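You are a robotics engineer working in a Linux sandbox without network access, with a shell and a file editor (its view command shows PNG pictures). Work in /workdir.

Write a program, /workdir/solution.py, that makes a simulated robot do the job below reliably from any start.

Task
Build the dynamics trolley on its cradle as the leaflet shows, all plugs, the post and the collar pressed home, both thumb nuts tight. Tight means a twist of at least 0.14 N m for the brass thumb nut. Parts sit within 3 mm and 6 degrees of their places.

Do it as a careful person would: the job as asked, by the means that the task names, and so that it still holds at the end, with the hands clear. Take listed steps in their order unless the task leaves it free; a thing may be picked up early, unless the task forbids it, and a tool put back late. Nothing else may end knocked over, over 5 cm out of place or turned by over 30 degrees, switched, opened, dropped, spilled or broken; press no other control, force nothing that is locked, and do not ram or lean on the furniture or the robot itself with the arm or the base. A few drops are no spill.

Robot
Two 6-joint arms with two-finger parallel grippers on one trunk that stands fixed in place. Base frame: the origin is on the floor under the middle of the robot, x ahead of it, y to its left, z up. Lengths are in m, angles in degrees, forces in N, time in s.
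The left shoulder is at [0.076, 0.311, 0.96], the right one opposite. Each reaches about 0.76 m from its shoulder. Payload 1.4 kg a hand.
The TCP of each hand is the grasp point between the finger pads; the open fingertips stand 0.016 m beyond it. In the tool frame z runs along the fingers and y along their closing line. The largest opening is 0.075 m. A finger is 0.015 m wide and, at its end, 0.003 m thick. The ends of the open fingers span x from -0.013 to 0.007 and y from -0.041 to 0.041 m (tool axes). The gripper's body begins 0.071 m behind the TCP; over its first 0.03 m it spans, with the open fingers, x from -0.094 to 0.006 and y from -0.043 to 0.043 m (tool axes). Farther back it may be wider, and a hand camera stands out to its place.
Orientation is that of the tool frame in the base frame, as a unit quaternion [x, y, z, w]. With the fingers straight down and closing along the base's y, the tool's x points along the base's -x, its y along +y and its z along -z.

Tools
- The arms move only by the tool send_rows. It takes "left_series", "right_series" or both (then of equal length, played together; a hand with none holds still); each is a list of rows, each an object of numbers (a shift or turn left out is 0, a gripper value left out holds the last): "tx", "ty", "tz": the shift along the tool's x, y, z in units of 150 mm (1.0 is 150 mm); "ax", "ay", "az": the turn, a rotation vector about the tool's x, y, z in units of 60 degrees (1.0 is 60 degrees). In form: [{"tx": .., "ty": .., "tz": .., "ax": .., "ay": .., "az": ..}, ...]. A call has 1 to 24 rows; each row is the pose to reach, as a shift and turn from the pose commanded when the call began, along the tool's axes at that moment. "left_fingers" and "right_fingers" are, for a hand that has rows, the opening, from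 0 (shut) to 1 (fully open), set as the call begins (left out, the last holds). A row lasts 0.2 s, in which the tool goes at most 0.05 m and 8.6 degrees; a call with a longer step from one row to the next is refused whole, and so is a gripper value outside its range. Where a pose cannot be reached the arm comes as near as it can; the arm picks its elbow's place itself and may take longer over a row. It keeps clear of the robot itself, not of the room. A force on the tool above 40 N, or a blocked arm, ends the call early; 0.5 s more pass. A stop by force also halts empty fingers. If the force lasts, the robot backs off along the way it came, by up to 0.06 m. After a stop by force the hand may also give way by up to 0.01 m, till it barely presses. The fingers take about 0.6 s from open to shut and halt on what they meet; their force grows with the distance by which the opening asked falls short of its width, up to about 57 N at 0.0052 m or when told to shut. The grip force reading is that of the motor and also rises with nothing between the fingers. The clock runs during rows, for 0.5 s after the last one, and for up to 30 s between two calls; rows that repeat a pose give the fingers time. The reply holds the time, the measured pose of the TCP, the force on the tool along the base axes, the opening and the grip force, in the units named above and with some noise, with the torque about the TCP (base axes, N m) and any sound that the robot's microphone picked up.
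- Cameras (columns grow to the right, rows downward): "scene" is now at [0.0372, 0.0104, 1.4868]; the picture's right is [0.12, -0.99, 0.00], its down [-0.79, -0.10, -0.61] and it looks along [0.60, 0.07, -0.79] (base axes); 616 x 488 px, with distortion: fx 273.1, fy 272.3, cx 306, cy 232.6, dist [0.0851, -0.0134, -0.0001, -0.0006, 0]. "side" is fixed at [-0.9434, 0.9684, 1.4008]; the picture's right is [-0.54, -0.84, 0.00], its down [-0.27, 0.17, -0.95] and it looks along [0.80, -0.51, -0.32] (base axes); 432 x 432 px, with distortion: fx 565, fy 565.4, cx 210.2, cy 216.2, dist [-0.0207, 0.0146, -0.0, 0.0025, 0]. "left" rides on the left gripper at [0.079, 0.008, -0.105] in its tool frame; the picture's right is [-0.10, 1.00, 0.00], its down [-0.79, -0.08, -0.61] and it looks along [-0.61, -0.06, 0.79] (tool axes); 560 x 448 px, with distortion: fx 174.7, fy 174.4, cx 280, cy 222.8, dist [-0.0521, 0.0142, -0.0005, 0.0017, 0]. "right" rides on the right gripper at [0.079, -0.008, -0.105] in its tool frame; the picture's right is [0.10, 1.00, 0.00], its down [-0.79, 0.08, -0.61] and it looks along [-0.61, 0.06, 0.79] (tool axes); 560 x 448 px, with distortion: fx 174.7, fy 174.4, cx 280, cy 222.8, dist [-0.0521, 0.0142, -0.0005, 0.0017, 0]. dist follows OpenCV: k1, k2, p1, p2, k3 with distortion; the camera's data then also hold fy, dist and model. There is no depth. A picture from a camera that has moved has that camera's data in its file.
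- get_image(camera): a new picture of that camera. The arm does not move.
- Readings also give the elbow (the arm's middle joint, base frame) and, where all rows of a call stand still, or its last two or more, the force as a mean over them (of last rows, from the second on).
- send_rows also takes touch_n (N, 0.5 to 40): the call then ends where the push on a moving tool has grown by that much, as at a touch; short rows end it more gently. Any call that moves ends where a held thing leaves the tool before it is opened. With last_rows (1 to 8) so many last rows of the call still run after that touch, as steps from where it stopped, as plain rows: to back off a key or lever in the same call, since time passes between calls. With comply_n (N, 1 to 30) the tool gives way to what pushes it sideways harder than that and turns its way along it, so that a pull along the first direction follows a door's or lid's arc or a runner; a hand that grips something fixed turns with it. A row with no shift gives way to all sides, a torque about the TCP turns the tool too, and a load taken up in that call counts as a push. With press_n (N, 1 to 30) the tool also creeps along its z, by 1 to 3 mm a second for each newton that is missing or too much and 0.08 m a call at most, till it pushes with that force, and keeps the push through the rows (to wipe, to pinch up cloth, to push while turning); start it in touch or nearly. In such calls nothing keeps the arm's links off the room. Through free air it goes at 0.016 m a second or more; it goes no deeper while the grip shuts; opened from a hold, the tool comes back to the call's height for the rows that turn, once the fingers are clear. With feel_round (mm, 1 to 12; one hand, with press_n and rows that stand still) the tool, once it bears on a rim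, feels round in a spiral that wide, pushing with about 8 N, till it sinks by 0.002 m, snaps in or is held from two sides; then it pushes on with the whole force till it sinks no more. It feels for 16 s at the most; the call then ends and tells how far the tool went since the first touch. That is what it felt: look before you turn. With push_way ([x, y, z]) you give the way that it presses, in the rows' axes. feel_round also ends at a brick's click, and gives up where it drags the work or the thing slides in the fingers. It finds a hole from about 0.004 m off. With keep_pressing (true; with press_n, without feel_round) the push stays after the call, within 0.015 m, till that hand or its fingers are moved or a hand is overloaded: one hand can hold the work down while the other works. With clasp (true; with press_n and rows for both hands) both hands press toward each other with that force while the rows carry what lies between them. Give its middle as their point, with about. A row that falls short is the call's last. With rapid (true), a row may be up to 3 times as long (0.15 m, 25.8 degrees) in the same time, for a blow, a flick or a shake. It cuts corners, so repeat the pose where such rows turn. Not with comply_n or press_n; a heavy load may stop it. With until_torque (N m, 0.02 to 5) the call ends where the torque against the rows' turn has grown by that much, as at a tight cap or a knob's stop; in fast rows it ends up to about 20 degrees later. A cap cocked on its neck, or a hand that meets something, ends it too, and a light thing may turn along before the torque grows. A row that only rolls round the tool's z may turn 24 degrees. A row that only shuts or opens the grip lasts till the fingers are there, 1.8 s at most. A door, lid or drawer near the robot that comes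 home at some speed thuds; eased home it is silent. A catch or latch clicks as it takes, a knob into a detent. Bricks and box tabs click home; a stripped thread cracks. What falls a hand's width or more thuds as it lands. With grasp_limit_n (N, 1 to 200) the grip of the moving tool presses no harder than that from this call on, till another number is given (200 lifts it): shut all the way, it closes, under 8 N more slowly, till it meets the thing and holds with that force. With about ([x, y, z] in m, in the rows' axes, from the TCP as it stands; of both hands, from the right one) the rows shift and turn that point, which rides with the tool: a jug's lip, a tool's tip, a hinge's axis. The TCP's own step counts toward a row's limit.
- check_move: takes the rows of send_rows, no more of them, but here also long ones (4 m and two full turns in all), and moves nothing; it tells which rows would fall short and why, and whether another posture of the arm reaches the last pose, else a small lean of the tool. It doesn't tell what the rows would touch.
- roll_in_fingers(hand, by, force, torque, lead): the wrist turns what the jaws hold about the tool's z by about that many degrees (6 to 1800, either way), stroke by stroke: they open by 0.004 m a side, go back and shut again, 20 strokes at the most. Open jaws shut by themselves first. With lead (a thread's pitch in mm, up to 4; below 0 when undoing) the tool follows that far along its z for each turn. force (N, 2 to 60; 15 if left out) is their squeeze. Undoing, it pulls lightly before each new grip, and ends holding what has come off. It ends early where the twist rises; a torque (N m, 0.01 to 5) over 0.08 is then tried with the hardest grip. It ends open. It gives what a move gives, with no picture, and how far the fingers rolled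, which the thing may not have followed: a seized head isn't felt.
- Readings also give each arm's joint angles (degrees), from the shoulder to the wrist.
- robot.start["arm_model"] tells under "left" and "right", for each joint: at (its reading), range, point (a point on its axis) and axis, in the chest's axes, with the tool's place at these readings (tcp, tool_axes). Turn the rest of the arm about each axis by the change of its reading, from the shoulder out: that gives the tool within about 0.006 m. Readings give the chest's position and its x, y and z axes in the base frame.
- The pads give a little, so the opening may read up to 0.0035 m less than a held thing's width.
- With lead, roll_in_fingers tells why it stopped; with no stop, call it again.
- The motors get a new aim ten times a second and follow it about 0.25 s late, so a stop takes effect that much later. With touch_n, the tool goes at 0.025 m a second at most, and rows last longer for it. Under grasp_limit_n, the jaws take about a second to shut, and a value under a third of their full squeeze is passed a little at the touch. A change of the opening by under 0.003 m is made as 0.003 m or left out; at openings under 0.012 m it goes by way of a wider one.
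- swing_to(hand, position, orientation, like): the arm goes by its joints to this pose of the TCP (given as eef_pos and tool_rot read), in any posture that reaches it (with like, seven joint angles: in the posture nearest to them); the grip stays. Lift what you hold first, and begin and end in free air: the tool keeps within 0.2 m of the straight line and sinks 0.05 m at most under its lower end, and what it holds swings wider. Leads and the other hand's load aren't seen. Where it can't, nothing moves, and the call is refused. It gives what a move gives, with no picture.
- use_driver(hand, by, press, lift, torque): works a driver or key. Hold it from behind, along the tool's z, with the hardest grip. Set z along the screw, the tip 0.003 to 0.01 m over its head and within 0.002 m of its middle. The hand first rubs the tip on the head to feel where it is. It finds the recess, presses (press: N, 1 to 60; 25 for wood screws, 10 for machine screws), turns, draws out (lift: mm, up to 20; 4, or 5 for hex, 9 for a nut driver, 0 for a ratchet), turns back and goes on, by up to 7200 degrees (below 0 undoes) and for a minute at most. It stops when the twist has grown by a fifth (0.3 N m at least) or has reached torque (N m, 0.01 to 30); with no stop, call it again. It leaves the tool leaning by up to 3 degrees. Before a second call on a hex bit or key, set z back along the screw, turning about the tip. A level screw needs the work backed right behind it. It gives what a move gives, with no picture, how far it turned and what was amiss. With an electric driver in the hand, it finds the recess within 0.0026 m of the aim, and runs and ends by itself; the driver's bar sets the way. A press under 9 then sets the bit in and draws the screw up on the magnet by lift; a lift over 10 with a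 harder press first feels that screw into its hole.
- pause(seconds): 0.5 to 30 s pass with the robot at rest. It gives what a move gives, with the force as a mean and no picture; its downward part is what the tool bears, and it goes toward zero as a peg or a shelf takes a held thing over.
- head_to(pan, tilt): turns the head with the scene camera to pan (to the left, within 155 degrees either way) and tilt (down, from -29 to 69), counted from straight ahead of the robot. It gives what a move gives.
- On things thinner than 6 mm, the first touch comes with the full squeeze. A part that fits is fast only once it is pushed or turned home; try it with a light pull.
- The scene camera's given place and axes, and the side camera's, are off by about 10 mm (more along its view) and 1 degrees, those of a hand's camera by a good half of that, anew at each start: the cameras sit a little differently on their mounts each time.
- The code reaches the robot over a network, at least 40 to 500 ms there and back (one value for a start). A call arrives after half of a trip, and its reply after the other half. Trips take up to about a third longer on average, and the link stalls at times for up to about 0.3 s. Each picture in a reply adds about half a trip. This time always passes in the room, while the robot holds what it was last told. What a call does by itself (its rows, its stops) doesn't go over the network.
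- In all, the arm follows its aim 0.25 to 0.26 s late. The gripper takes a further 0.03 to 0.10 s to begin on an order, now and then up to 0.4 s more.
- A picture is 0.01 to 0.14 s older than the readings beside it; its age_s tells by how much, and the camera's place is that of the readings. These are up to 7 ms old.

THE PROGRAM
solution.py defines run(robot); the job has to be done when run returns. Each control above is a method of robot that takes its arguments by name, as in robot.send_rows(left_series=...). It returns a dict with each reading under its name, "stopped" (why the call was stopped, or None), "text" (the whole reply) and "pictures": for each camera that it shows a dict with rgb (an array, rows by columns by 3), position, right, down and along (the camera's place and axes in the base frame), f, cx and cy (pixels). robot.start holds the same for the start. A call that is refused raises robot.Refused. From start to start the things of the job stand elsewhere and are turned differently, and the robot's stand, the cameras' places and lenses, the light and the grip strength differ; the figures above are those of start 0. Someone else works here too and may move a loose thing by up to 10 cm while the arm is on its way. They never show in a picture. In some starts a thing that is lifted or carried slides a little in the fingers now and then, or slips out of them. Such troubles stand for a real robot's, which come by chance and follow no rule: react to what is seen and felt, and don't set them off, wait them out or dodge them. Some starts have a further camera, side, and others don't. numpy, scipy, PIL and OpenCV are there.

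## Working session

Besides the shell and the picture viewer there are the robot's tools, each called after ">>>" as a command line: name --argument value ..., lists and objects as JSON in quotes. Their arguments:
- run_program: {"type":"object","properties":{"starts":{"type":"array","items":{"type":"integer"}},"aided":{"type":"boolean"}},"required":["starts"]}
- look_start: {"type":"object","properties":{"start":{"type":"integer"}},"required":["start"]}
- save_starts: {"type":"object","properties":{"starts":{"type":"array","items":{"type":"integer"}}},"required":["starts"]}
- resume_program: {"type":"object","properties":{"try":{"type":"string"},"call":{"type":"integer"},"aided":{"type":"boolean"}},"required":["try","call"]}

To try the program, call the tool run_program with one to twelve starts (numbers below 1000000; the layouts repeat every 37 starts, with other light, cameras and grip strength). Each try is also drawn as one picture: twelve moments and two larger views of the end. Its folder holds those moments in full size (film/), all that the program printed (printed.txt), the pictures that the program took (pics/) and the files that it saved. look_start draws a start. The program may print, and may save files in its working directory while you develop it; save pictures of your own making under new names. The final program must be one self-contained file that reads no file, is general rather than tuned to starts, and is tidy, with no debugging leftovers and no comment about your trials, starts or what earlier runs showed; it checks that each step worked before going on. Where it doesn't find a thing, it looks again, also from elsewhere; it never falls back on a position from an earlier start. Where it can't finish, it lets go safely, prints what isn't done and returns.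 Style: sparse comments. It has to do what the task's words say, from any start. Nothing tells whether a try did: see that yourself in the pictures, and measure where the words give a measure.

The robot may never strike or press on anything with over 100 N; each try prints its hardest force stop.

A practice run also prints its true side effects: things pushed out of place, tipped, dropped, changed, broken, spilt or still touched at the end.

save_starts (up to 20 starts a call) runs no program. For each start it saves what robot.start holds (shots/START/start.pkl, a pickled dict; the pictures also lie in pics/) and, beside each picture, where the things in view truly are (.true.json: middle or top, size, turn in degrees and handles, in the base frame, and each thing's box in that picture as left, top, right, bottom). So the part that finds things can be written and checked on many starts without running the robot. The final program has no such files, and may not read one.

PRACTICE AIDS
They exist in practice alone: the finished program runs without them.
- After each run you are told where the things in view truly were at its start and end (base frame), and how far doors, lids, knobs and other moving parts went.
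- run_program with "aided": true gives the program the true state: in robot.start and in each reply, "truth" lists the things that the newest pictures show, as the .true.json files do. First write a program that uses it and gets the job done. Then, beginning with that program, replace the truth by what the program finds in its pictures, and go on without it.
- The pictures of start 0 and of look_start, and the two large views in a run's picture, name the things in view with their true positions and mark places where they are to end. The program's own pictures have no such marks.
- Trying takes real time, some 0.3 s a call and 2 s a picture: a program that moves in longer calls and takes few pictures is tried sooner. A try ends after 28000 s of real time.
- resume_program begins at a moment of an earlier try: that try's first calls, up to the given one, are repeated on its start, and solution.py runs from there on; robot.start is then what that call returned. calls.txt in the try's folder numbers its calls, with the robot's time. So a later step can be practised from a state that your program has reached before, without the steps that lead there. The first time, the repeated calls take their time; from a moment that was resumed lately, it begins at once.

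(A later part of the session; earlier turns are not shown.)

```bash
cd /workdir && wc -l src/*.py dev/*.py && cat src/a_geom.py src/b_models.py
```

```text
   209 src/a_geom.py
   176 src/b_models.py
   132 src/c_view.py
    66 src/d_chain.py
   176 src/e_belief.py
   119 src/f_hand.py
   261 src/g_cell.py
   277 src/h_find.py
   185 src/i_plan.py
   397 src/j_build.py
    91 src/k_turn.py
   128 src/l_run.py
    58 dev/ba.py
    53 dev/ba2.py
     7 dev/ed.py
    37 dev/ex.py
    21 dev/go.py
   170 dev/lib.py
    17 dev/mock.py
    49 dev/models.py
     1 dev/models_over.py
    10 dev/plot.py
    18 dev/show.py
     9 dev/truth.py
  2667 total
"""Builds the dynamics trolley. Lengths are in mm, poses are 4 x 4 matrices."""
import bisect
import collections
import contextlib
import functools
import heapq
import itertools

import cv2
import numpy as np
from scipy.spatial import ConvexHull
from scipy.spatial.transform import Rotation

EX, EY, EZ = np.eye(3)
HANDS = ('left', 'right')


def at(x=0.0, y=0.0, z=0.0):
    T = np.eye(4)
    T[:3, 3] = x, y, z
    return T


def step(d):
    """The pose for a shift d[:3] and a rotation vector d[3:]."""
    T = at(*d[:3])
    T[:3, :3] = cv2.Rodrigues(np.array(d[3:], float))[0]
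    return T


def rotvec(R):
    w = np.array([R[2, 1] - R[1, 2], R[0, 2] - R[2, 0], R[1, 0] - R[0, 1]]) / 2
    s, c = np.linalg.norm(w), (R[0, 0] + R[1, 1] + R[2, 2] - 1) / 2
    if s > 1e-6:
        return w * np.arctan2(s, c) / s
    return w if c > 0 else Rotation.from_matrix(R[:3, :3]).as_rotvec()


def unstep(T):
    return np.r_[T[:3, 3], rotvec(T)]


def turn(axis, degrees):
    return step(np.r_[0, 0, 0, np.asarray(axis) * np.radians(degrees)])


def inv(T):
    out = T.copy()
    out[..., :3, :3] = np.swapaxes(T[..., :3, :3], -1, -2)
    out[..., :3, 3:] = -out[..., :3, :3] @ T[..., :3, 3:]
    return out


def apply(T, points):
    if T.ndim == 2:
        return np.asarray(points) @ T[:3, :3].T + T[:3, 3]
    return points @ np.swapaxes(T[..., :3, :3], -1, -2) + T[..., None, :3, 3]


def blend(A, B, share):
    return A @ step(unstep(inv(A) @ B) * share)


def angle(A, B):
    return np.degrees(np.linalg.norm(rotvec(A[:3, :3].T @ B[:3, :3])))


def norm(v):
    return np.linalg.norm(v, axis=-1)


def unit(v):
    return v / np.maximum(norm(v)[..., None], 1e-12)


def skew(v):
    return np.array([[0, -v[2], v[1]], [v[2], 0, -v[0]], [-v[1], v[0], 0]])


def twist_map(T):
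    """Maps a small step in the frame T to a twist about the world's origin."""
    R = T[:3, :3]
    return np.block([[R, skew(T[:3, 3]) @ R], [np.zeros((3, 3)), R]])


class Solid:
    """A convex piece of one colour. Colour None hides what lies behind it."""

    def __init__(self, corners, colour, drawn=True, hard=True):
        self.corners = np.array(corners, float)
        self.colour = colour
        self.drawn = drawn and colour is not None
        self.hard = hard
        self.hull = ConvexHull(self.corners)
        eq = self.hull.equations
        self.planes = eq[np.unique(eq.round(5) + 0.0, axis=0, return_index=True)[1]]

    def edges(self):
        """Corner pairs with the normals of the two faces that meet there."""
        hull = self.hull
        for a, (simplex, others) in enumerate(zip(hull.simplices, hull.neighbors)):
            for k, b in enumerate(others):
                n, m = hull.equations[a, :3], hull.equations[b, :3]
                if a < b and n @ m < 0.9999:
                    yield simplex[k - 1], simplex[k - 2], n, m


def box(x, y, z, colour, **kw):
    """Each extent is a pair of bounds or a half width."""
    spans = [(-s, s) if np.isscalar(s) else s for s in (x, y, z)]
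    return Solid(list(itertools.product(*spans)), colour, **kw)


def rod(axis, centre, span, radius, colour, tip=None, **kw):
    """A cylinder or cone along axis 0, 1 or 2; centre gives the two other coordinates."""
    a = np.linspace(0, 2 * np.pi, 32 if radius > 8 else 20, endpoint=False)
    ring = np.c_[np.cos(a), np.sin(a)]
    ends = zip(span, (radius, radius if tip is None else tip))
    return Solid(np.vstack([np.insert(ring * r + centre, axis, h, 1) for h, r in ends]), colour, **kw)


def hole(x, y, z, radius, colour):
    return rod(2, (x, y), (z - 0.1, z + 0.05), radius, colour, hard=False)


class Shape:
    def __init__(self, *solids):
        self.solids = solids
        self.corners = np.vstack([s.corners for s in solids])
        self.low = np.array([s.corners.min(0) for s in solids])
        self.high = np.array([s.corners.max(0) for s in solids])
        self.centres = (self.low + self.high) / 2
        self.radii = norm(self.high - self.low) / 2
        self.centre = (self.low.min(0) + self.high.max(0)) / 2
        self.radius = norm(self.corners - self.centre).max()
        self.colours = np.array([s.colour or (-1, -1, -1) for s in solids], float)
        rows, first = [], 0
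        for k, s in enumerate(solids):
            for i, j, n, m in s.edges() if s.drawn else ():
                length = norm(s.corners[j] - s.corners[i])
                count = int(length / 0.9) + 1
                t = (np.arange(count) + 0.5) / count
                rows.append(np.c_[t, np.tile(np.r_[first + i, first + j, k, length / count, n, m], (count, 1))])
            first += len(s.corners)
        rows = np.vstack(rows) if rows else np.zeros((0, 11))
        self.share, self.ends, self.owner = rows[:, :1], rows[:, 1:3].astype(int), rows[:, 3].astype(int)
        self.length, self.faces = rows[:, 4], rows[:, 5:].reshape(-1, 2, 3)
        a, b = self.corners[self.ends.T]
        self.points, self.tangents = a + (b - a) * self.share, unit(b - a)
        self._skins = {}

    def skin(self, spacing):
        """Points on the surface, for clearance checks."""
        if spacing not in self._skins:
            hard = [s for s in self.solids if s.hard]
            points = [s.corners for s in hard]
            for tri in np.vstack([s.corners[s.hull.simplices] for s in hard]):
                n = int(norm(tri - np.roll(tri, 1, 0)).max() / spacing) + 1
                points.append(np.array([(i, j, n - i - j) for i in range(n + 1) for j in range(n + 1 - i)]) / n @ tri)
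            points = np.vstack(points)
            self._skins[spacing] = points[np.unique(np.round(points / spacing) + 0.0, axis=0, return_index=True)[1]]
        return self._skins[spacing]

    def distance(self, points, limit):
        """Lower bounds of the points' distances to the shape, at most limit; negative inside."""
        out = np.full(points.shape[:-1], float(limit))
        near = ((points > self.low.min(0) - limit) & (points < self.high.max(0) + limit)).all(-1)
        if near.any():
            points, best = points[near], out[near]
            for k in np.flatnonzero((self.low - limit < points.max(0)).all(1) & (self.high + limit > points.min(0)).all(1)):
                solid = self.solids[k]
                gap = np.maximum(self.low[k] - points, points - self.high[k])
                close = np.flatnonzero(np.maximum(np.maximum(gap[:, 0], gap[:, 1]), gap[:, 2]) < best)
                if solid.hard and len(close):
                    inner = (solid.planes[:, :3] @ points[close].T + solid.planes[:, 3:]).max(0)
                    inner = np.where(inner > 0, np.maximum(inner, norm(np.maximum(gap[close], 0))), inner)
                    best[close] = np.minimum(best[close], inner)
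            out[near] = best
        return out


def cast(origin, rays, bodies):
    """For each ray the first hit among (shape, pose) pairs: body, solid and colour, as lit from above."""
    depth = np.full(len(rays), np.inf)
    body, solid = np.full((2, len(rays)), -1)
    colour = np.full((len(rays), 3), -1.0)
    for b, (shape, T) in enumerate(bodies):
        o = (origin - T[:3, 3]) @ T[:3, :3]
        c = shape.centre - o
        chosen = np.arange(len(rays))
        if c @ c > shape.radius ** 2:
            chosen = np.flatnonzero(rays @ (T[:3, :3] @ c) > np.sqrt(c @ c - shape.radius ** 2))
            if not len(chosen):
                continue
        d = rays[chosen] @ T[:3, :3]
        c = shape.centres - o
        reach = (c * c).sum(1) - shape.radii ** 2
        near = c @ d.T > np.where(reach > 0, np.sqrt(np.abs(reach)), -np.inf)[:, None]
        for k in np.flatnonzero(near.any(1)):
            planes = shape.solids[k].planes
            rate = planes[:, :3] @ d[near[k]].T
            t = -(planes[:, :3] @ o + planes[:, 3])[:, None] / np.where(rate == 0, 1e-12, rate)
            entries = np.where(rate < 0, t, -np.inf)
            enter = entries.max(0)
            i = chosen[near[k]]
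            hit = (enter > 0) & (enter < np.where(rate < 0, np.inf, t).min(0)) & (enter < depth[i])
            i, light = i[hit], 0.79 + 0.28 * (planes[entries[:, hit].argmax(0), :3] @ T[2, :3])
            depth[i], body[i], solid[i], colour[i] = enter[hit], b, k, shape.colours[k] * light[:, None]
    return body, solid, colour
GREY, WOOD, PLATE, BROWN = (140, 140, 129), (164, 129, 86), (60, 60, 60), (112, 76, 46)
BLUE, WHITE, RED, GREEN = (33, 58, 106), (212, 208, 202), (168, 45, 36), (50, 107, 62)
YELLOW, BRASS, BLACK, IRON = (185, 146, 40), (145, 113, 45), (40, 39, 41), (66, 65, 70)
STEEL, ALLOY, FINGER, WALL = (160, 157, 155), (150, 148, 152), (66, 63, 62), (220, 215, 210)
BOTH = (-1, 1)
TABLE = 740.0


def pins(*places):
    return [rod(2, p, span, 2, (215, 213, 215), tip) for p in places for span, tip in (((-7, 0), 2), ((-7, -10), 0.7))]


def room_shapes(x, y):
    """The table top and what stands around it, for a cradle at x, y."""
    top = box((x - 243, x + 555), (y - 733, y + 800), (-30, 0), GREY, drawn=False)
    others = [box((-400, 163), 420, (600, 885), (70, 68, 70), drawn=False),
              box((-500, 2500), 2500, (-10, 0), (80, 80, 82), drawn=False),
              box((x + 560, x + 570), 2500, (0, 2500), WALL, drawn=False),
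              box((-500, 1300), (y - 745, y - 733), (0, 2500), WALL, drawn=False),
              box((-500, 1300), (2000, 2010), (0, 2500), WALL, drawn=False),
              box((x + 165, x + 330), (y - 270, y + 270), (TABLE, TABLE + 260), (215, 208, 195), drawn=False),
              box((x + 25, x + 285), (y + 495, y + 780), (TABLE, TABLE + 50), None)]
    return Shape(top), Shape(*others)


def cradle_shape():
    solids = [box(147.7, 58.5, (0, 15.5), PLATE), box(130, 24.6, (15.5, 35.1), BROWN)]
    for s in BOTH:
        solids.append(box((s * 130.5, s * 138.7), 24.6, (15.5, 39.2), BROWN))
        solids += [box((s * 37.5, s * 52.6), (t * 29.5, t * 36.5), (15.5, 39.2), BROWN) for t in BOTH]
    return Shape(*solids)


def chassis_shape():
    solids = [box(130, 29, (35.1, 38.8), BLUE)]
    for s, end, shade in ((-1, WHITE, (85, 82, 76)), (1, RED, (75, 12, 12))):
        solids += [box((s * 110, s * 130), 29, (38.8, 50.7), end), box(84.6, (s * 24.1, s * 29), (38.8, 50.7), BLUE),
                   rod(2, (s * 52, 0), (38.8, 65), 8, BLUE), rod(2, (s * 52, 0), (65, 82.7), 3, STEEL),
                   box((s * 31, s * 33.3), 17.8, (38.8, 47), BLUE, drawn=False)]
        for t in BOTH:
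            x, wall = s * 88 + t * 12.5, (t * 24.1, t * 29)
            solids += [box((x - 7.2, x + 7.2), 8.6, (38.8, 49.2), BLUE), hole(x, 0, 49.2, 2.7, (8, 13, 26)),
                       hole(s * 120, t * 9, 50.7, 2.7, shade), box((s * 91.4, s * 110), wall, (38.8, 50.7), BLUE),
                       box((s * 84.6, s * 91.4), wall, (38.8, 43.7), (185, 182, 176)),
                       box((s * 13, s * 31), (t * 15.6, t * 17.8), (38.8, 47), BLUE, drawn=False)]
    return Shape(*solids)


@functools.lru_cache(64)
def hand_shape(hand, opening):
    """The gripper in its tool frame, with its camera and wrist."""
    levels = [(16, 5.8, -4.7, -0.25, 2.4), (6, 6.2, -15.6, -0.05, 3.9), (-4, 5, -23.7, 0.2, 6.5),
              (-16, 6.5, -35.4, 1.1, 8.6), (-30, 6, -47, 1.7, 15), (-50, 6.5, -80, 2, 28)]
    side = 7.8 if hand == 'left' else -7.8
    solids = [box((-94, 7), 44, (-102, -57), None), rod(2, (-44, 0), (-205, -102), 33, None),
              box((-12, 74), (side - 5, side + 5), (-120, -109), None),
              box((73, 100), (side - 13, side + 13), (-129, -106), None)]
    for s in BOTH:
        rings = [[(x, s * (opening / 2 + y), z) for x, y in ((front, face), (front, out), (back, face), (back, 0.4 * face + 0.6 * out))]
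                 for z, front, back, face, out in levels]
        solids += [Solid(rings[k] + rings[k + 1], FINGER, drawn=k < 4) for k in range(5)]
        solids.append(box((-92, 7), (s * (opening / 2 + 2), s * (opening / 2 + 29)), (-70, -50), None))
    return Shape(*solids)


@functools.lru_cache(None)
def hand_skin(hand, fine):
    """Points on the shut gripper, and the side to which each goes as it opens."""
    shape = hand_shape(hand, 20)
    frame, fingers = Shape(*shape.solids[:4]), Shape(*shape.solids[4:])
    if fine:
        tips, rest = fingers.skin(2.5), fingers.skin(6)
        points = [frame.skin(11), tips[tips[:, 2] > -6], rest[rest[:, 2] <= -6]]
    else:
        corners = np.unique(fingers.corners, axis=0)
        points = [Shape(shape.solids[0], shape.solids[3]).corners, corners[np.isin(corners[:, 2], (16, 6, -16, -50))]]
    side = np.r_[np.zeros(len(points[0])), np.sign(np.vstack(points[1:])[:, 1])][:, None] * EY
    return np.vstack(points) - 10 * side, side


def hand_points(hand, opening, fine=True):
    points, side = hand_skin(hand, fine)
    return points + side * np.asarray(opening)[..., None, None] / 2


class Kind:
    """A sort of part. holds: (pose, half sizes, axes along which the fingers may close).

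    turns: how many turns about z leave it unchanged. weight is in N. shows: the least score that it has in a picture.
    corner: the slopes along x and y with which it is lowered. poke: the opening of fingers that press on its top.
    falls: the height over its seat from which it slides home by itself.
    """

    def __init__(self, solids, holds, turns, pressed=False, weight=0.15, flips=False, shows=0.25, corner=(0, 0), poke=0, falls=2):
        self.shape = Shape(*solids)
        self.holds, self.pressed, self.weight, self.falls = holds, pressed, weight, falls
        self.round, self.flips, self.shows = turns > 2, flips, shows
        self.same = np.array([turn(EZ, 360 * k / turns) @ turn(EX, 180 * f) for f in range(1 + flips) for k in range(turns)])
        self.colour, self.corner, self.poke = solids[0].colour, np.r_[corner, 0], poke

    def rocked(self, x, y):
        """The turn that takes the corner on those sides down."""
        return step(np.r_[0, 0, 0, np.cross(EZ, self.corner * (x, y, 0))])

    def grips(self):
        return make_grips(self)


def disc(radius, height, bore, colour, shade, **kw):
    solids = [rod(2, (0, 0), (0, height), radius, colour), hole(0, 0, height, bore, shade)]
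    return Kind(solids, [(at(z=height / 2), (0, radius, height / 2), 'y')], 24, **kw)


def make_kinds():
    plug = pins((0, -9), (0, 9))
    block = [(at(0, y, 8.8), (8.7, 7.7, 8.8), 'x') for y in (-8, 8)] + [(at(z=8.8), (8.7, 15.7, 8.8), 'xy')]
    wheels = [rod(2, (0, 0), (-36.5, 36.5), 2.4, (135, 130, 128))]
    for s in BOTH:
        wheels += [rod(2, (0, 0), (s * 36.5, s * 43.8), 23, BLACK), rod(2, (0, 0), (s * 36.4, s * 43.9), 19.8, (190, 183, 172)),
                   rod(2, (0, 0), (s * 31, s * 36.5), 5, (180, 173, 162), drawn=False)]
    deck = [box(105, 27, (0, 6.2), ALLOY), rod(2, (0, 0), (6.2, 13.8), 12.8, BLACK), hole(0, 0, 13.8, 4, (12, 12, 12)),
            box((-100, -80), 20, (6.2, 11), GREEN)]
    for s in BOTH:
        deck += [hole(s * 52, 0, 6.2, 3.3, (60, 55, 52)), hole(-90, s * 9, 11, 2.5, (18, 50, 25))]
    boss = [(turn(EZ, yaw) @ at(z=10), (12.8, 0, 3.8), 'x') for yaw in range(-60, 61, 15)]
    ring = rod(2, (-14, 0), (7.9, 10.1), 8, None)
    return {
        'wheel set': Kind(wheels, [(at(z=16.5), (0, 2.4, 8), 'y'), (at(z=40.1), (0, 23, 3.6), 'y'),
                                   (at(15, 0, 40.1), (7, 10, 3.7), 'z')], 24, weight=0.4, flips=True),
        'ballast': Kind([box(30, 15, (0, 20), IRON)], [(at(z=10), (30, 15, 10), 'xy')], 2, weight=2.6, corner=(0.05, 0.1)),
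        'keeper': Kind([box(19.8, 8.6, (0, 14), YELLOW)] + pins((-12.5, 0), (12.5, 0)),
                       [(at(z=7), (19.8, 8.6, 7), 'xyz'), (at(11, 0, 7), (8.8, 8.6, 7), 'y')], 2, True),
        'tow eye': Kind([box(8.7, 15.7, (0, 17.6), WHITE), ring] + plug, block, 1, True),
        'buffer': Kind([box(8.7, 15.7, (0, 17.6), RED), rod(0, (0, 9), (8.7, 18), 3.8, STEEL),
                        rod(0, (0, 9), (18, 27.3), 7.8, BLACK)] + plug, block, 1, True),
        'deck': Kind(deck, [(at(z=3.1), (15, 27, 3.1), 'y'), *boss], 1, weight=1.5),
        'nut': Kind([rod(2, (0, 0), (4, 14), 10.8, BRASS), rod(2, (0, 0), (0, 4), 7, BRASS), hole(0, 0, 14, 3.2, (45, 30, 10))],
                    [(at(z=9), (0, 10.5, 5), 'y')], 24),
        'post': Kind([rod(2, (0, 0), (0, 46), 5.6, (128, 124, 122)), rod(2, (0, 0), (-13, 0), 3.8, STEEL)],
                     [(at(z=30), (0, 5.6, 15), 'y')], 24, True, shows=-1),
        'brass mass': disc(24, 7, 6.5, BRASS, (110, 85, 55), weight=1, falls=10),
        'red mass': disc(24, 11, 6.5, RED, (80, 25, 20), weight=1, falls=10),
        'clip': Kind([box(9.6, 13.8, (0, 15.4), GREEN), box(14.8, 7, (12, 31.8), GREEN)] + plug,
                     [(at(z=23), (14.8, 7, 8.8), 'xy'), (at(z=7.5), (9.6, 13.8, 7.5), 'xy')], 2, True),
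        'collar': disc(12, 14, 6.4, (52, 51, 54), (20, 18, 17), pressed=True, poke=15),
        'card': Kind([box(45, 1, (0, 25.8), BLACK)] + [box((s * 20.2, s * 45), 1, (25.8, 55), BLACK) for s in BOTH],
                     [(at(32.6, 0, 42), (12.4, 1, 13), 'y'), (at(z=19), (18, 1, 6.8), 'y')], 2, falls=8),
    }


ON_ITS_WHEELS = turn(EX, 90)
BOARD = box(125, 140, (0, 22), WOOD)
BOARDS = [
    ([box((s * 60, s * 85), (76, 124), (22, 32), WOOD, drawn=False) for s in BOTH]
     + [hole(83 + s * 12.5, y, 22, 3.3, (55, 38, 20)) for s in BOTH for y in (-105, -45)],
     [('deck', at(0, 100, 32)), ('ballast', at(-60, 35, 22)), ('wheel set', at(-76, -75, 45) @ ON_ITS_WHEELS),
      ('wheel set', at(2, -75, 45) @ ON_ITS_WHEELS), ('keeper', at(83, -45, 22)), ('keeper', at(83, -105, 22))]),
    ([box(30, (110 + s * 1.5, 110 + s * 9), (22, 34), (160, 120, 78)) for s in BOTH],
     [('card', at(0, 110, 22)), ('clip', at(-85, 45, 22)), ('tow eye', at(-5, 45, 22)), ('buffer', at(65, 45, 22)),
      ('brass mass', at(-80, -25, 32)), ('brass mass', at(0, -25, 32)), ('red mass', at(80, -25, 32)),
      ('nut', at(-85, -100, 22)), ('nut', at(-20, -100, 22)), ('collar', at(35, -100, 22)), ('post', at(85, -100, 22))]),
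]
# The leaflet's steps: the part, what carries it, its place there, and its way from the first touch to that place.
STEPS = [
    ('wheel set', 'chassis', at(88, 0, 46.2) @ ON_ITS_WHEELS, 8), ('wheel set', 'chassis', at(-88, 0, 46.2) @ ON_ITS_WHEELS, 8),
    ('ballast', 'chassis', at(0, 0, 38.8), 8),
    ('keeper', 'chassis', at(88, 0, 49.2), 10), ('keeper', 'chassis', at(-88, 0, 49.2), 10),
    ('tow eye', 'chassis', at(-120, 0, 50.7), 10), ('buffer', 'chassis', at(120, 0, 50.7), 10),
    ('deck', 'chassis', at(0, 0, 65), 17.7),
    ('nut', 'chassis', at(-52, 0, 77), 5.8), ('nut', 'chassis', at(52, 0, 77), 5.8),
    ('post', 'deck', at(0, 0, 13.8), 13),
    ('brass mass', 'deck', at(0, 0, 13.8), 46), ('brass mass', 'deck', at(0, 0, 20.8), 39), ('red mass', 'deck', at(0, 0, 27.8), 32),
    ('clip', 'deck', at(-90, 0, 11), 10), ('collar', 'deck', at(0, 0, 38.8), 21),
    ('card', 'clip', at(0, 0, 15.4), 16.4),
]
```

```bash
cd /workdir && cat src/c_view.py src/d_chain.py src/e_belief.py
```

```text
def tone(rgb):
    """Log brightness and two log colour ratios; their differences ignore exposure and tint."""
    log = np.log(rgb + np.float32(14))
    return log @ np.array([[0.2, 0.9, -0.45], [0.25, -0.9, -0.45], [0.1, 0, 0.9]], np.float32)


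def likeness(tones, colour):
    return np.exp(-0.5 * (((tones - tone(np.array(colour))) / (0.25, 0.16, 0.22)) ** 2).sum(-1))


def lookup(image, uv):
    flat = np.asarray(uv, np.float32).reshape(-1, 2)
    padded = np.zeros((len(flat) // 512 * 512 + 512, 2), np.float32)
    padded[:len(flat)] = flat
    out = cv2.remap(image, padded.reshape(-1, 512, 2), None, cv2.INTER_LINEAR, borderMode=cv2.BORDER_REPLICATE)
    return out.reshape(len(padded), -1)[:len(flat)].reshape(uv.shape[:-1] + (-1,))


class Picture:
    def __init__(self, data):
        self.rgb = np.asarray(data['rgb'], np.float32)
        self.f = np.array([data['f'], data.get('fy', data['f'])])
        self.middle = np.array([data['cx'], data['cy']])
        self.dist = np.array(data.get('dist', np.zeros(5)), float)
        self.size = np.array(self.rgb.shape[1::-1])
        self.stated = at(*np.array(data['position']) * 1000)
        self.stated[:3, :3] = Rotation.from_matrix(np.c_[data['right'], data['down'], data['along']]).as_matrix()
        self._tones = {}

    def tones(self, blur):
        if blur not in self._tones:
            self._tones[blur] = tone(cv2.GaussianBlur(self.rgb, (0, 0), blur))
        return self._tones[blur]

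    def project(self, points):
        """Pixels of points in the camera's frame."""
        z = np.maximum(points[..., 2], 1e-3)
        x, y = np.clip(points[..., 0] / z, -3, 3), np.clip(points[..., 1] / z, -3, 3)
        k1, k2, p1, p2, k3 = self.dist
        r2 = x * x + y * y
        s = np.minimum(r2, 5.0 if self.f[0] < 200 else 2.6)
        gain = 1 + s * (k1 + s * (k2 + s * k3))
        u = x * gain + 2 * p1 * x * y + p2 * (r2 + 2 * x * x)
        v = y * gain + 2 * p2 * x * y + p1 * (r2 + 2 * y * y)
        return np.stack([u, v], -1) * self.f + self.middle

    def rays(self, uv):
        K = np.array([[self.f[0], 0, self.middle[0]], [0, self.f[1], self.middle[1]], [0, 0, 1]])
        xy = cv2.undistortPoints(np.asarray(uv, float).reshape(-1, 1, 2), K, self.dist)[:, 0]
        return unit(np.c_[xy, np.ones(len(xy))])

    def slopes(self, camera, points):
        """Pixels of world points, and their change with a shift of the points."""
        local = apply(inv(camera), points)
        uv = self.project(local)
        return uv, np.stack([self.project(local + 0.01 * e) - uv for e in camera[:3, :3]], -1) * 100

    def inside(self, uv, margin=3):
        return ((uv > margin) & (uv < self.size - 1 - margin)).all(-1)


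class Outline:
    """The visible colour edges of some of the bodies, as a camera should show them."""

    def __init__(self, picture, camera, bodies, wanted, spacing=2.0, width=1.6):
        eye, back = camera[:3, 3], inv(camera)
        parts = []
        for b in wanted:
            shape, T = bodies[b]
            sight = shape.points - apply(inv(T), eye)
            facing = np.einsum('nkj,nj->nk', shape.faces, sight) < 0
            k = np.flatnonzero(facing[:, 0] != facing[:, 1])
            local = apply(back @ T, shape.points[k])
            seen = (local[:, 2] > 15) & picture.inside(picture.project(local))
            k, local = k[seen], local[seen]
            ahead = picture.project(local + 0.01 * shape.tangents[k] @ (back @ T)[:3, :3].T)
            run = np.cumsum(norm(ahead - picture.project(local)) * 100 * shape.length[k]) / spacing
            k = k[np.diff(np.floor(run), prepend=0) > 0]
            out = unit(np.cross(shape.tangents[k], sight[k]))
            out *= np.sign((out * shape.faces[k].sum(1)).sum(1))[:, None]
            R = T[:3, :3].T
            parts.append((np.full(len(k), b), k, shape.owner[k], apply(T, shape.points[k]), shape.tangents[k] @ R, out @ R))
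        body, index, owner, points, tangents, out = map(np.concatenate, zip(*parts))
        uv, slope = picture.slopes(camera, points)
        along = unit(np.einsum('nij,nj->ni', slope, tangents))
        normal = np.c_[-along[:, 1], along[:, 0]]
        rate = np.einsum('ni,nij,nj->n', normal, slope, out)
        normal *= np.sign(rate)[:, None]
        offsets = np.array([-width, -0.4, 0.4, width])[:, None, None] / np.maximum(np.abs(rate), 0.05)[:, None]
        hit, solid, colour = cast(eye, unit(points + offsets * out - eye).reshape(-1, 3), bodies)
        hit, solid, colour = hit.reshape(4, -1), solid.reshape(4, -1), colour.reshape(4, -1, 3)
        inner, outer = 0.4 * colour[0] + 0.6 * colour[1], 0.6 * colour[2] + 0.4 * colour[3]
        keep = (hit[1] == body) & (solid[1] == owner) & (colour[:, :, 0] >= 0).all(0)
        keep &= norm(tone(np.abs(colour[2])) - tone(np.abs(colour[1]))) > 0.17
        self.picture = picture
        self.body, self.index, self.points = body[keep], index[keep], points[keep]
        self.uv, self.slope, self.normal = uv[keep], slope[keep], normal[keep]
        self.inner, self.outer, self.behind = inner[keep], outer[keep], hit[2][keep]
        self.contrast = tone(self.outer) - tone(self.inner)

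    def motion(self):
        """How each edge point's pixel follows a twist of its body about the world's origin."""
        return np.concatenate([self.slope, np.cross(self.points[:, None], self.slope)], 2)

    def match(self, uv=None, blur=0.7, reach=1.5, pick=slice(None)):
        """Per edge point, from 1 where the picture has the expected contrast down to -1."""
        uv = self.uv[pick] if uv is None else uv
        tones, shift, wanted = self.picture.tones(blur), self.normal[pick] * reach, self.contrast[pick]
        found = lookup(tones, uv + shift) - lookup(tones, uv - shift)
        wanted = wanted.astype(np.float32)
        agree = np.einsum('...i,...i->...', found, wanted)
        return 2 * agree / (np.einsum('...i,...i->...', found, found) + (wanted ** 2).sum(-1) + 0.004)

    def measure(self, uv, reach):
        """How far each edge lies from uv along its normal, in pixels, and a weight for that."""
        s = np.arange(-reach - 1.0, reach + 1.01, 0.5)
        side = np.c_[self.normal[:, 1], -self.normal[:, 0]][:, None] * 0.7
        line = uv[:, None] + s[:, None] * self.normal[:, None]
        rgb = sum(lookup(self.picture.rgb, line + k * side) for k in (-1, 0, 1)) / 3
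        change = self.outer - self.inner
        grey = unit(self.outer + self.inner)
        way = change - 0.6 * grey * (change * grey).sum(1, keepdims=True)
        profile = np.einsum('nsc,nc->ns', rgb, way / (way * change).sum(1, keepdims=True))
        rise = profile[:, 2:] - profile[:, :-2]
        mid = rise[:, 1:-1]
        peak = (mid >= rise[:, :-2]) & (mid >= rise[:, 2:])
        k = np.argmax(peak * np.minimum(mid, 0.6) * np.exp(-0.5 * (s[2:-2] / reach) ** 2), 1)
        n = np.arange(len(k))
        a, b, c = rise[n, k], rise[n, k + 1], rise[n, k + 2]
        offset = s[k + 2] + 0.25 * np.clip((a - c) / np.minimum(a - 2 * b + c, -1e-6), -1, 1)
        weight = peak[n, k] * np.clip(b / 0.2, 0, 1) * np.clip(b * norm(change) / 14, 0, 1)
        return offset, weight * np.clip(self.match(uv + offset[:, None] * self.normal) * 2, 0, 1)
class Chain:
    """The kinematics of one arm."""

    STRAIGHT = np.radians([0, 0, 90, 0, 90, 0])

    def __init__(self, model, chest):
        self.used = norm(np.array(model['axis'])) > 0.5
        self.limits = np.radians(model['range'])[self.used]
        # Turned farther inward, the arm meets the neck.
        self.limits[0, 1] = np.radians(64)
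        self.zero = np.radians(model['at'])[self.used]
        self.points = (np.array(model['point'])[self.used] + chest) * 1000
        self.axes = unit(np.array(model['axis'])[self.used])
        self.tool = at(*(np.array(model['tcp']) + chest) * 1000)
        self.tool[:3, :3] = Rotation.from_matrix(np.transpose(model['tool_axes'])).as_matrix()
        self.tool, self.points, self.axes = self.frames(self.STRAIGHT)
        self.zero = self.STRAIGHT
        self.signs = np.sign((self.axes * [EZ, -EY, -EY, -EY, EZ, EX]).sum(1))
        self.wrist = np.r_[self.points[4, :2], self.points[5, 2]]

    def frames(self, q):
        """The tool's pose, and a point on each joint's axis with its direction."""
        R, t = np.eye(3), np.zeros(3)
        points, axes = np.empty((2, 6, 3))
        for j, (point, axis) in enumerate(zip(self.points, self.axes)):
            points[j], axes[j] = R @ point + t, R @ axis
            R = R @ cv2.Rodrigues(axis * (q[j] - self.zero[j]))[0]
            t = points[j] - R @ point
        T = at(*t)
        T[:3, :3] = R
        return T @ self.tool, points, axes

    def pose(self, q):
        return self.frames(q)[0]

    def jacobian(self, q, point=np.zeros(3)):
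        """Shift of a point that rides with the tool, and the tool's turn, for each joint."""
        _, points, axes = self.frames(q)
        return np.vstack([np.cross(axes, point - points).T, axes.T])

    def solve(self, T):
        """Joint angles for one or many poses; NaN where the arm is too short."""
        D = T @ inv(self.tool)
        ahead, side = D[..., :3, 0], D[..., :3, 1]
        wrist = D[..., :3, :3] @ self.wrist + D[..., :3, 3]
        flat = (wrist - self.points[0])[..., :2] @ [1, 1j]
        yaw = np.angle(flat)
        aim = ahead[..., :2] @ [1, 1j] * np.exp(-1j * yaw)
        pitch = np.arctan2(ahead[..., 2], aim.real)
        shoulder, elbow, hand, end = np.vstack([self.points[1:4], self.wrist])[:, ::2] @ [1, 1j]
        upper, fore = elbow - shoulder, hand - elbow
        goal = self.points[0, 0] + np.abs(flat) + 1j * wrist[..., 2] - shoulder - (end - hand) * np.exp(1j * pitch)
        cosine = (np.abs(goal) ** 2 - abs(upper) ** 2 - abs(fore) ** 2) / (2 * abs(upper * fore))
        bend = -np.arccos(np.where(np.abs(cosine) <= 1, cosine, np.nan)) - np.angle(fore / upper)
        with np.errstate(invalid='ignore'):
            lift = np.angle(goal / (upper + fore * np.exp(1j * bend)))
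        up = np.stack([-np.sin(pitch) * np.cos(yaw), -np.sin(pitch) * np.sin(yaw), np.cos(pitch)], -1)
        roll = np.arctan2((side * up).sum(-1), (side * np.cross(up, ahead)).sum(-1))
        angles = np.stack([yaw, lift, bend, pitch - lift - bend, np.arcsin(np.clip(aim.imag, -1, 1)), roll], -1)
        return self.STRAIGHT + ((angles + np.pi) % (2 * np.pi) - np.pi) * self.signs

    def room(self, q, ease=0):
        """Degrees left to the nearest joint limit or awkward posture; ease lets the posture be so much more awkward."""
        low = np.maximum(self.limits[:, 0], np.radians(np.array([-100, -60, 22, -90, 15, -180]) - ease))
        high = np.minimum(self.limits[:, 1], np.radians(np.array([100, 110, 160, 90, 165, 180]) + ease))
        return np.nan_to_num(np.degrees(np.minimum(q - low, high - q).min(-1)), nan=-99.0)
def spread(shift, degrees):
    """Standard deviations of a pose, from a number or three for its shift and for its turn."""
    return np.r_[np.ones(3) * shift, np.ones(3) * np.radians(degrees)]


class Belief:
    """One Kalman filter over all poses and over the errors of the arms and cameras."""

    def __init__(self):
        self.cover = np.zeros((0, 0))
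        self.owners = []
        self.random = np.random.default_rng(0)

    def enrol(self, owner, sigma):
        n = len(self.cover)
        self.cover = np.pad(self.cover, (0, len(sigma)))
        self.cover[n:, n:] = np.diag(np.square(sigma))
        self.owners.append(owner)
        return slice(n, n + len(sigma))

    def nudge(self, change):
        for owner in self.owners:
            owner.nudge(change[owner.slot])

    def save(self):
        return self.cover.copy(), [(owner.parent, owner.local.copy()) for owner in self.owners]

    def restore(self, saved):
        self.cover = saved[0].copy()
        for owner, (parent, local) in zip(self.owners, saved[1]):
            owner.parent, owner.local = parent, local.copy()

    def between(self, body, other):
        """How the body's pose relative to the other follows the filter's state, in the body's frame."""
        return twist_map(inv(body.pose)) @ (body.twists() - other.twists())

    def doubt(self, body, other):
        A = self.between(body, other)
        return A @ self.cover @ A.T

    def learn(self, A, gap, sigma):
        gain = np.linalg.solve(A @ self.cover @ A.T + np.diag(np.square(sigma)), A @ self.cover).T
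        self.nudge(gain @ gap)
        self.cover -= gain @ A @ self.cover
        self.cover = (self.cover + self.cover.T) / 2

    def search(self, picture, camera, bodies, group, anchor):
        """Tries many poses of the group within its doubt; returns the best as a step in the anchor's frame."""
        scene = [(b.shape, b.pose) for b in bodies]
        wanted = [bodies.index(b) for b in group]
        frame, view, doubt = anchor.pose, camera.pose, self.doubt(anchor, camera)
        best, cloud, prior = np.eye(4), 1.7 * doubt, np.linalg.pinv(doubt, 1e-12)
        for blur, count in ((2.5, 3000), (1.6, 1500), (1.0, 900), (0.7, 500)):
            move = frame @ best @ inv(frame)
            for k in wanted:
                scene[k] = bodies[k].shape, move @ bodies[k].pose
            outline = Outline(picture, view, scene, wanted, 2.0, 1.6)
            if len(outline.uv) < 10:
                break
            pick = self.random.permutation(len(outline.uv))[:200]
            steps = self.random.multivariate_normal(np.zeros(6), cloud, count, check_valid='ignore')
            steps[0] = 0
            shifts = np.einsum('nij,kj->kni', outline.motion()[pick] @ twist_map(frame @ best), steps)
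            if blur > 1 and np.median(norm(shifts)) < 1.2 * blur:
                continue
            total = steps + unstep(best)
            score = outline.match(outline.uv[pick] + shifts, blur, 1.2 * blur + 0.7, pick).mean(1)
            top = np.argsort(0.002 * ((total @ prior) * total).sum(1) - score)[:25]
            best, cloud = best @ step(steps[top[0]]), np.cov(steps[top].T) + 0.02 * cloud
        return unstep(best)

    def fit(self, picture, camera, bodies, group):
        """Matches a group that moves as one to the picture; returns how well each body shows."""
        saved, anchor, n = self.save(), group[0], len(self.cover)
        wanted = [bodies.index(b) for b in group]

        def trace():
            return Outline(picture, camera.pose, [(b.shape, b.pose) for b in bodies], wanted)

        outline, total = trace(), np.zeros(n)
        if len(outline.uv) < 10:
            return {}
        A = self.between(anchor, camera)
        motion = outline.motion() @ twist_map(anchor.pose) @ A
        if np.median(((motion @ self.cover) * motion).sum((1, 2))) > 1.0:
            found = self.search(picture, camera, bodies, group, anchor)
            total = self.cover @ A.T @ np.linalg.solve(A @ self.cover @ A.T + 1e-12 * np.eye(6), found)
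            self.nudge(total)
            outline = trace()
        for reach in (3, 2, 2):
            if len(outline.uv) < 10:
                self.restore(saved)
                return {}
            offset, weight = outline.measure(outline.uv, reach)
            across = np.einsum('ni,nij->nj', outline.normal, outline.motion())
            members = [(outline.body == k, bodies[k].twists() - camera.twists()) for k in wanted if k in outline.body]
            change = np.zeros(n)
            for _ in range(4):
                H, g = np.zeros((n, n)), np.zeros(n)
                for own, twists in members:
                    J, r = across[own], offset[own]
                    w = weight[own] / (1 + ((r - J @ (twists @ change)) / (reach / 3)) ** 2)
                    w /= 0.3 ** 2 * (1 + w.sum() / 60)
                    # Blur may swell or shrink a whole outline, so its size says little.
                    swell = J.T @ w / (w.sum() + 0.25 ** -2)
                    H += twists.T @ (J.T @ (J * w[:, None]) - np.outer(swell, J.T @ w)) @ twists
                    g += twists.T @ (J.T @ (w * r) - swell * (w @ r))
                after = np.linalg.solve(np.eye(n) + self.cover @ H, self.cover)
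                change = after @ (g + H @ total) - total
            self.nudge(change)
            total += change
            outline = trace()
            if norm(change @ np.swapaxes(motion, 1, 2)).max() < 0.4:
                break
        match = outline.match() if len(outline.uv) else np.zeros(0)
        if len(match) < 10 or match.mean() < 0.22:
            self.restore(saved)
            return {b: 0.0 for b in group}
        self.cover = (after + after.T) / 2
        return {bodies[k]: match[outline.body == k].mean() for k in wanted if (outline.body == k).sum() >= 8}

    def see(self, picture, camera, bodies, wanted):
        """Learns from one picture, group by group, the large and well known things first."""
        todo, scores = list(wanted), {}
        while todo:
            anchor = todo[0]
            slack = [np.diag(self.doubt(b, anchor)) @ np.repeat([1, b.shape.radius ** 2], 3) for b in todo]
            group = [b for b, s in zip(todo, slack) if s < 2.0 ** 2]
            scores.update(self.fit(picture, camera, bodies, group))
            todo = [b for b in todo if b not in group]
        return scores


class Body:
    """A rigid thing, placed relative to its parent."""

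    def __init__(self, belief, name, shape, parent, local, sigma):
        self.belief, self.name, self.shape, self.parent, self.local = belief, name, shape, parent, local.copy()
        self.slot = belief.enrol(self, sigma)

    @property
    def pose(self):
        return self.local if self.parent is None else self.parent.pose @ self.local

    @property
    def middle(self):
        return apply(self.pose, self.shape.centre) if self.shape else self.pose[:3, 3]

    def nudge(self, change):
        self.local = self.local @ step(change)

    def twists(self):
        out = np.zeros((6, len(self.belief.cover))) if self.parent is None else self.parent.twists()
        out[:, self.slot] = twist_map(self.pose)
        return out

    def attach(self, parent):
        """Gives the body a new parent and leaves it where it is."""
        F = np.eye(len(self.belief.cover))
        F[self.slot] = self.belief.between(self, parent)
        self.belief.cover = F @ self.belief.cover @ F.T
        self.parent, self.local = parent, inv(parent.pose) @ self.pose

    def loosen(self, sigma, frame=None):
        """Adds doubt, given about the body's middle along the axes of a frame (the world's if None)."""
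        axes = at(*self.middle)
        if frame is not None:
            axes[:3, :3] = frame[:3, :3]
        G = twist_map(inv(self.pose) @ axes) * sigma
        self.belief.cover[self.slot, self.slot] += G @ G.T

    def put(self, parent, local, sigma):
        """Forgets what was known and starts again from this place."""
        self.parent, self.local = parent, local.copy()
        self.belief.cover[self.slot] = self.belief.cover[:, self.slot] = 0
        self.loosen(sigma)
```

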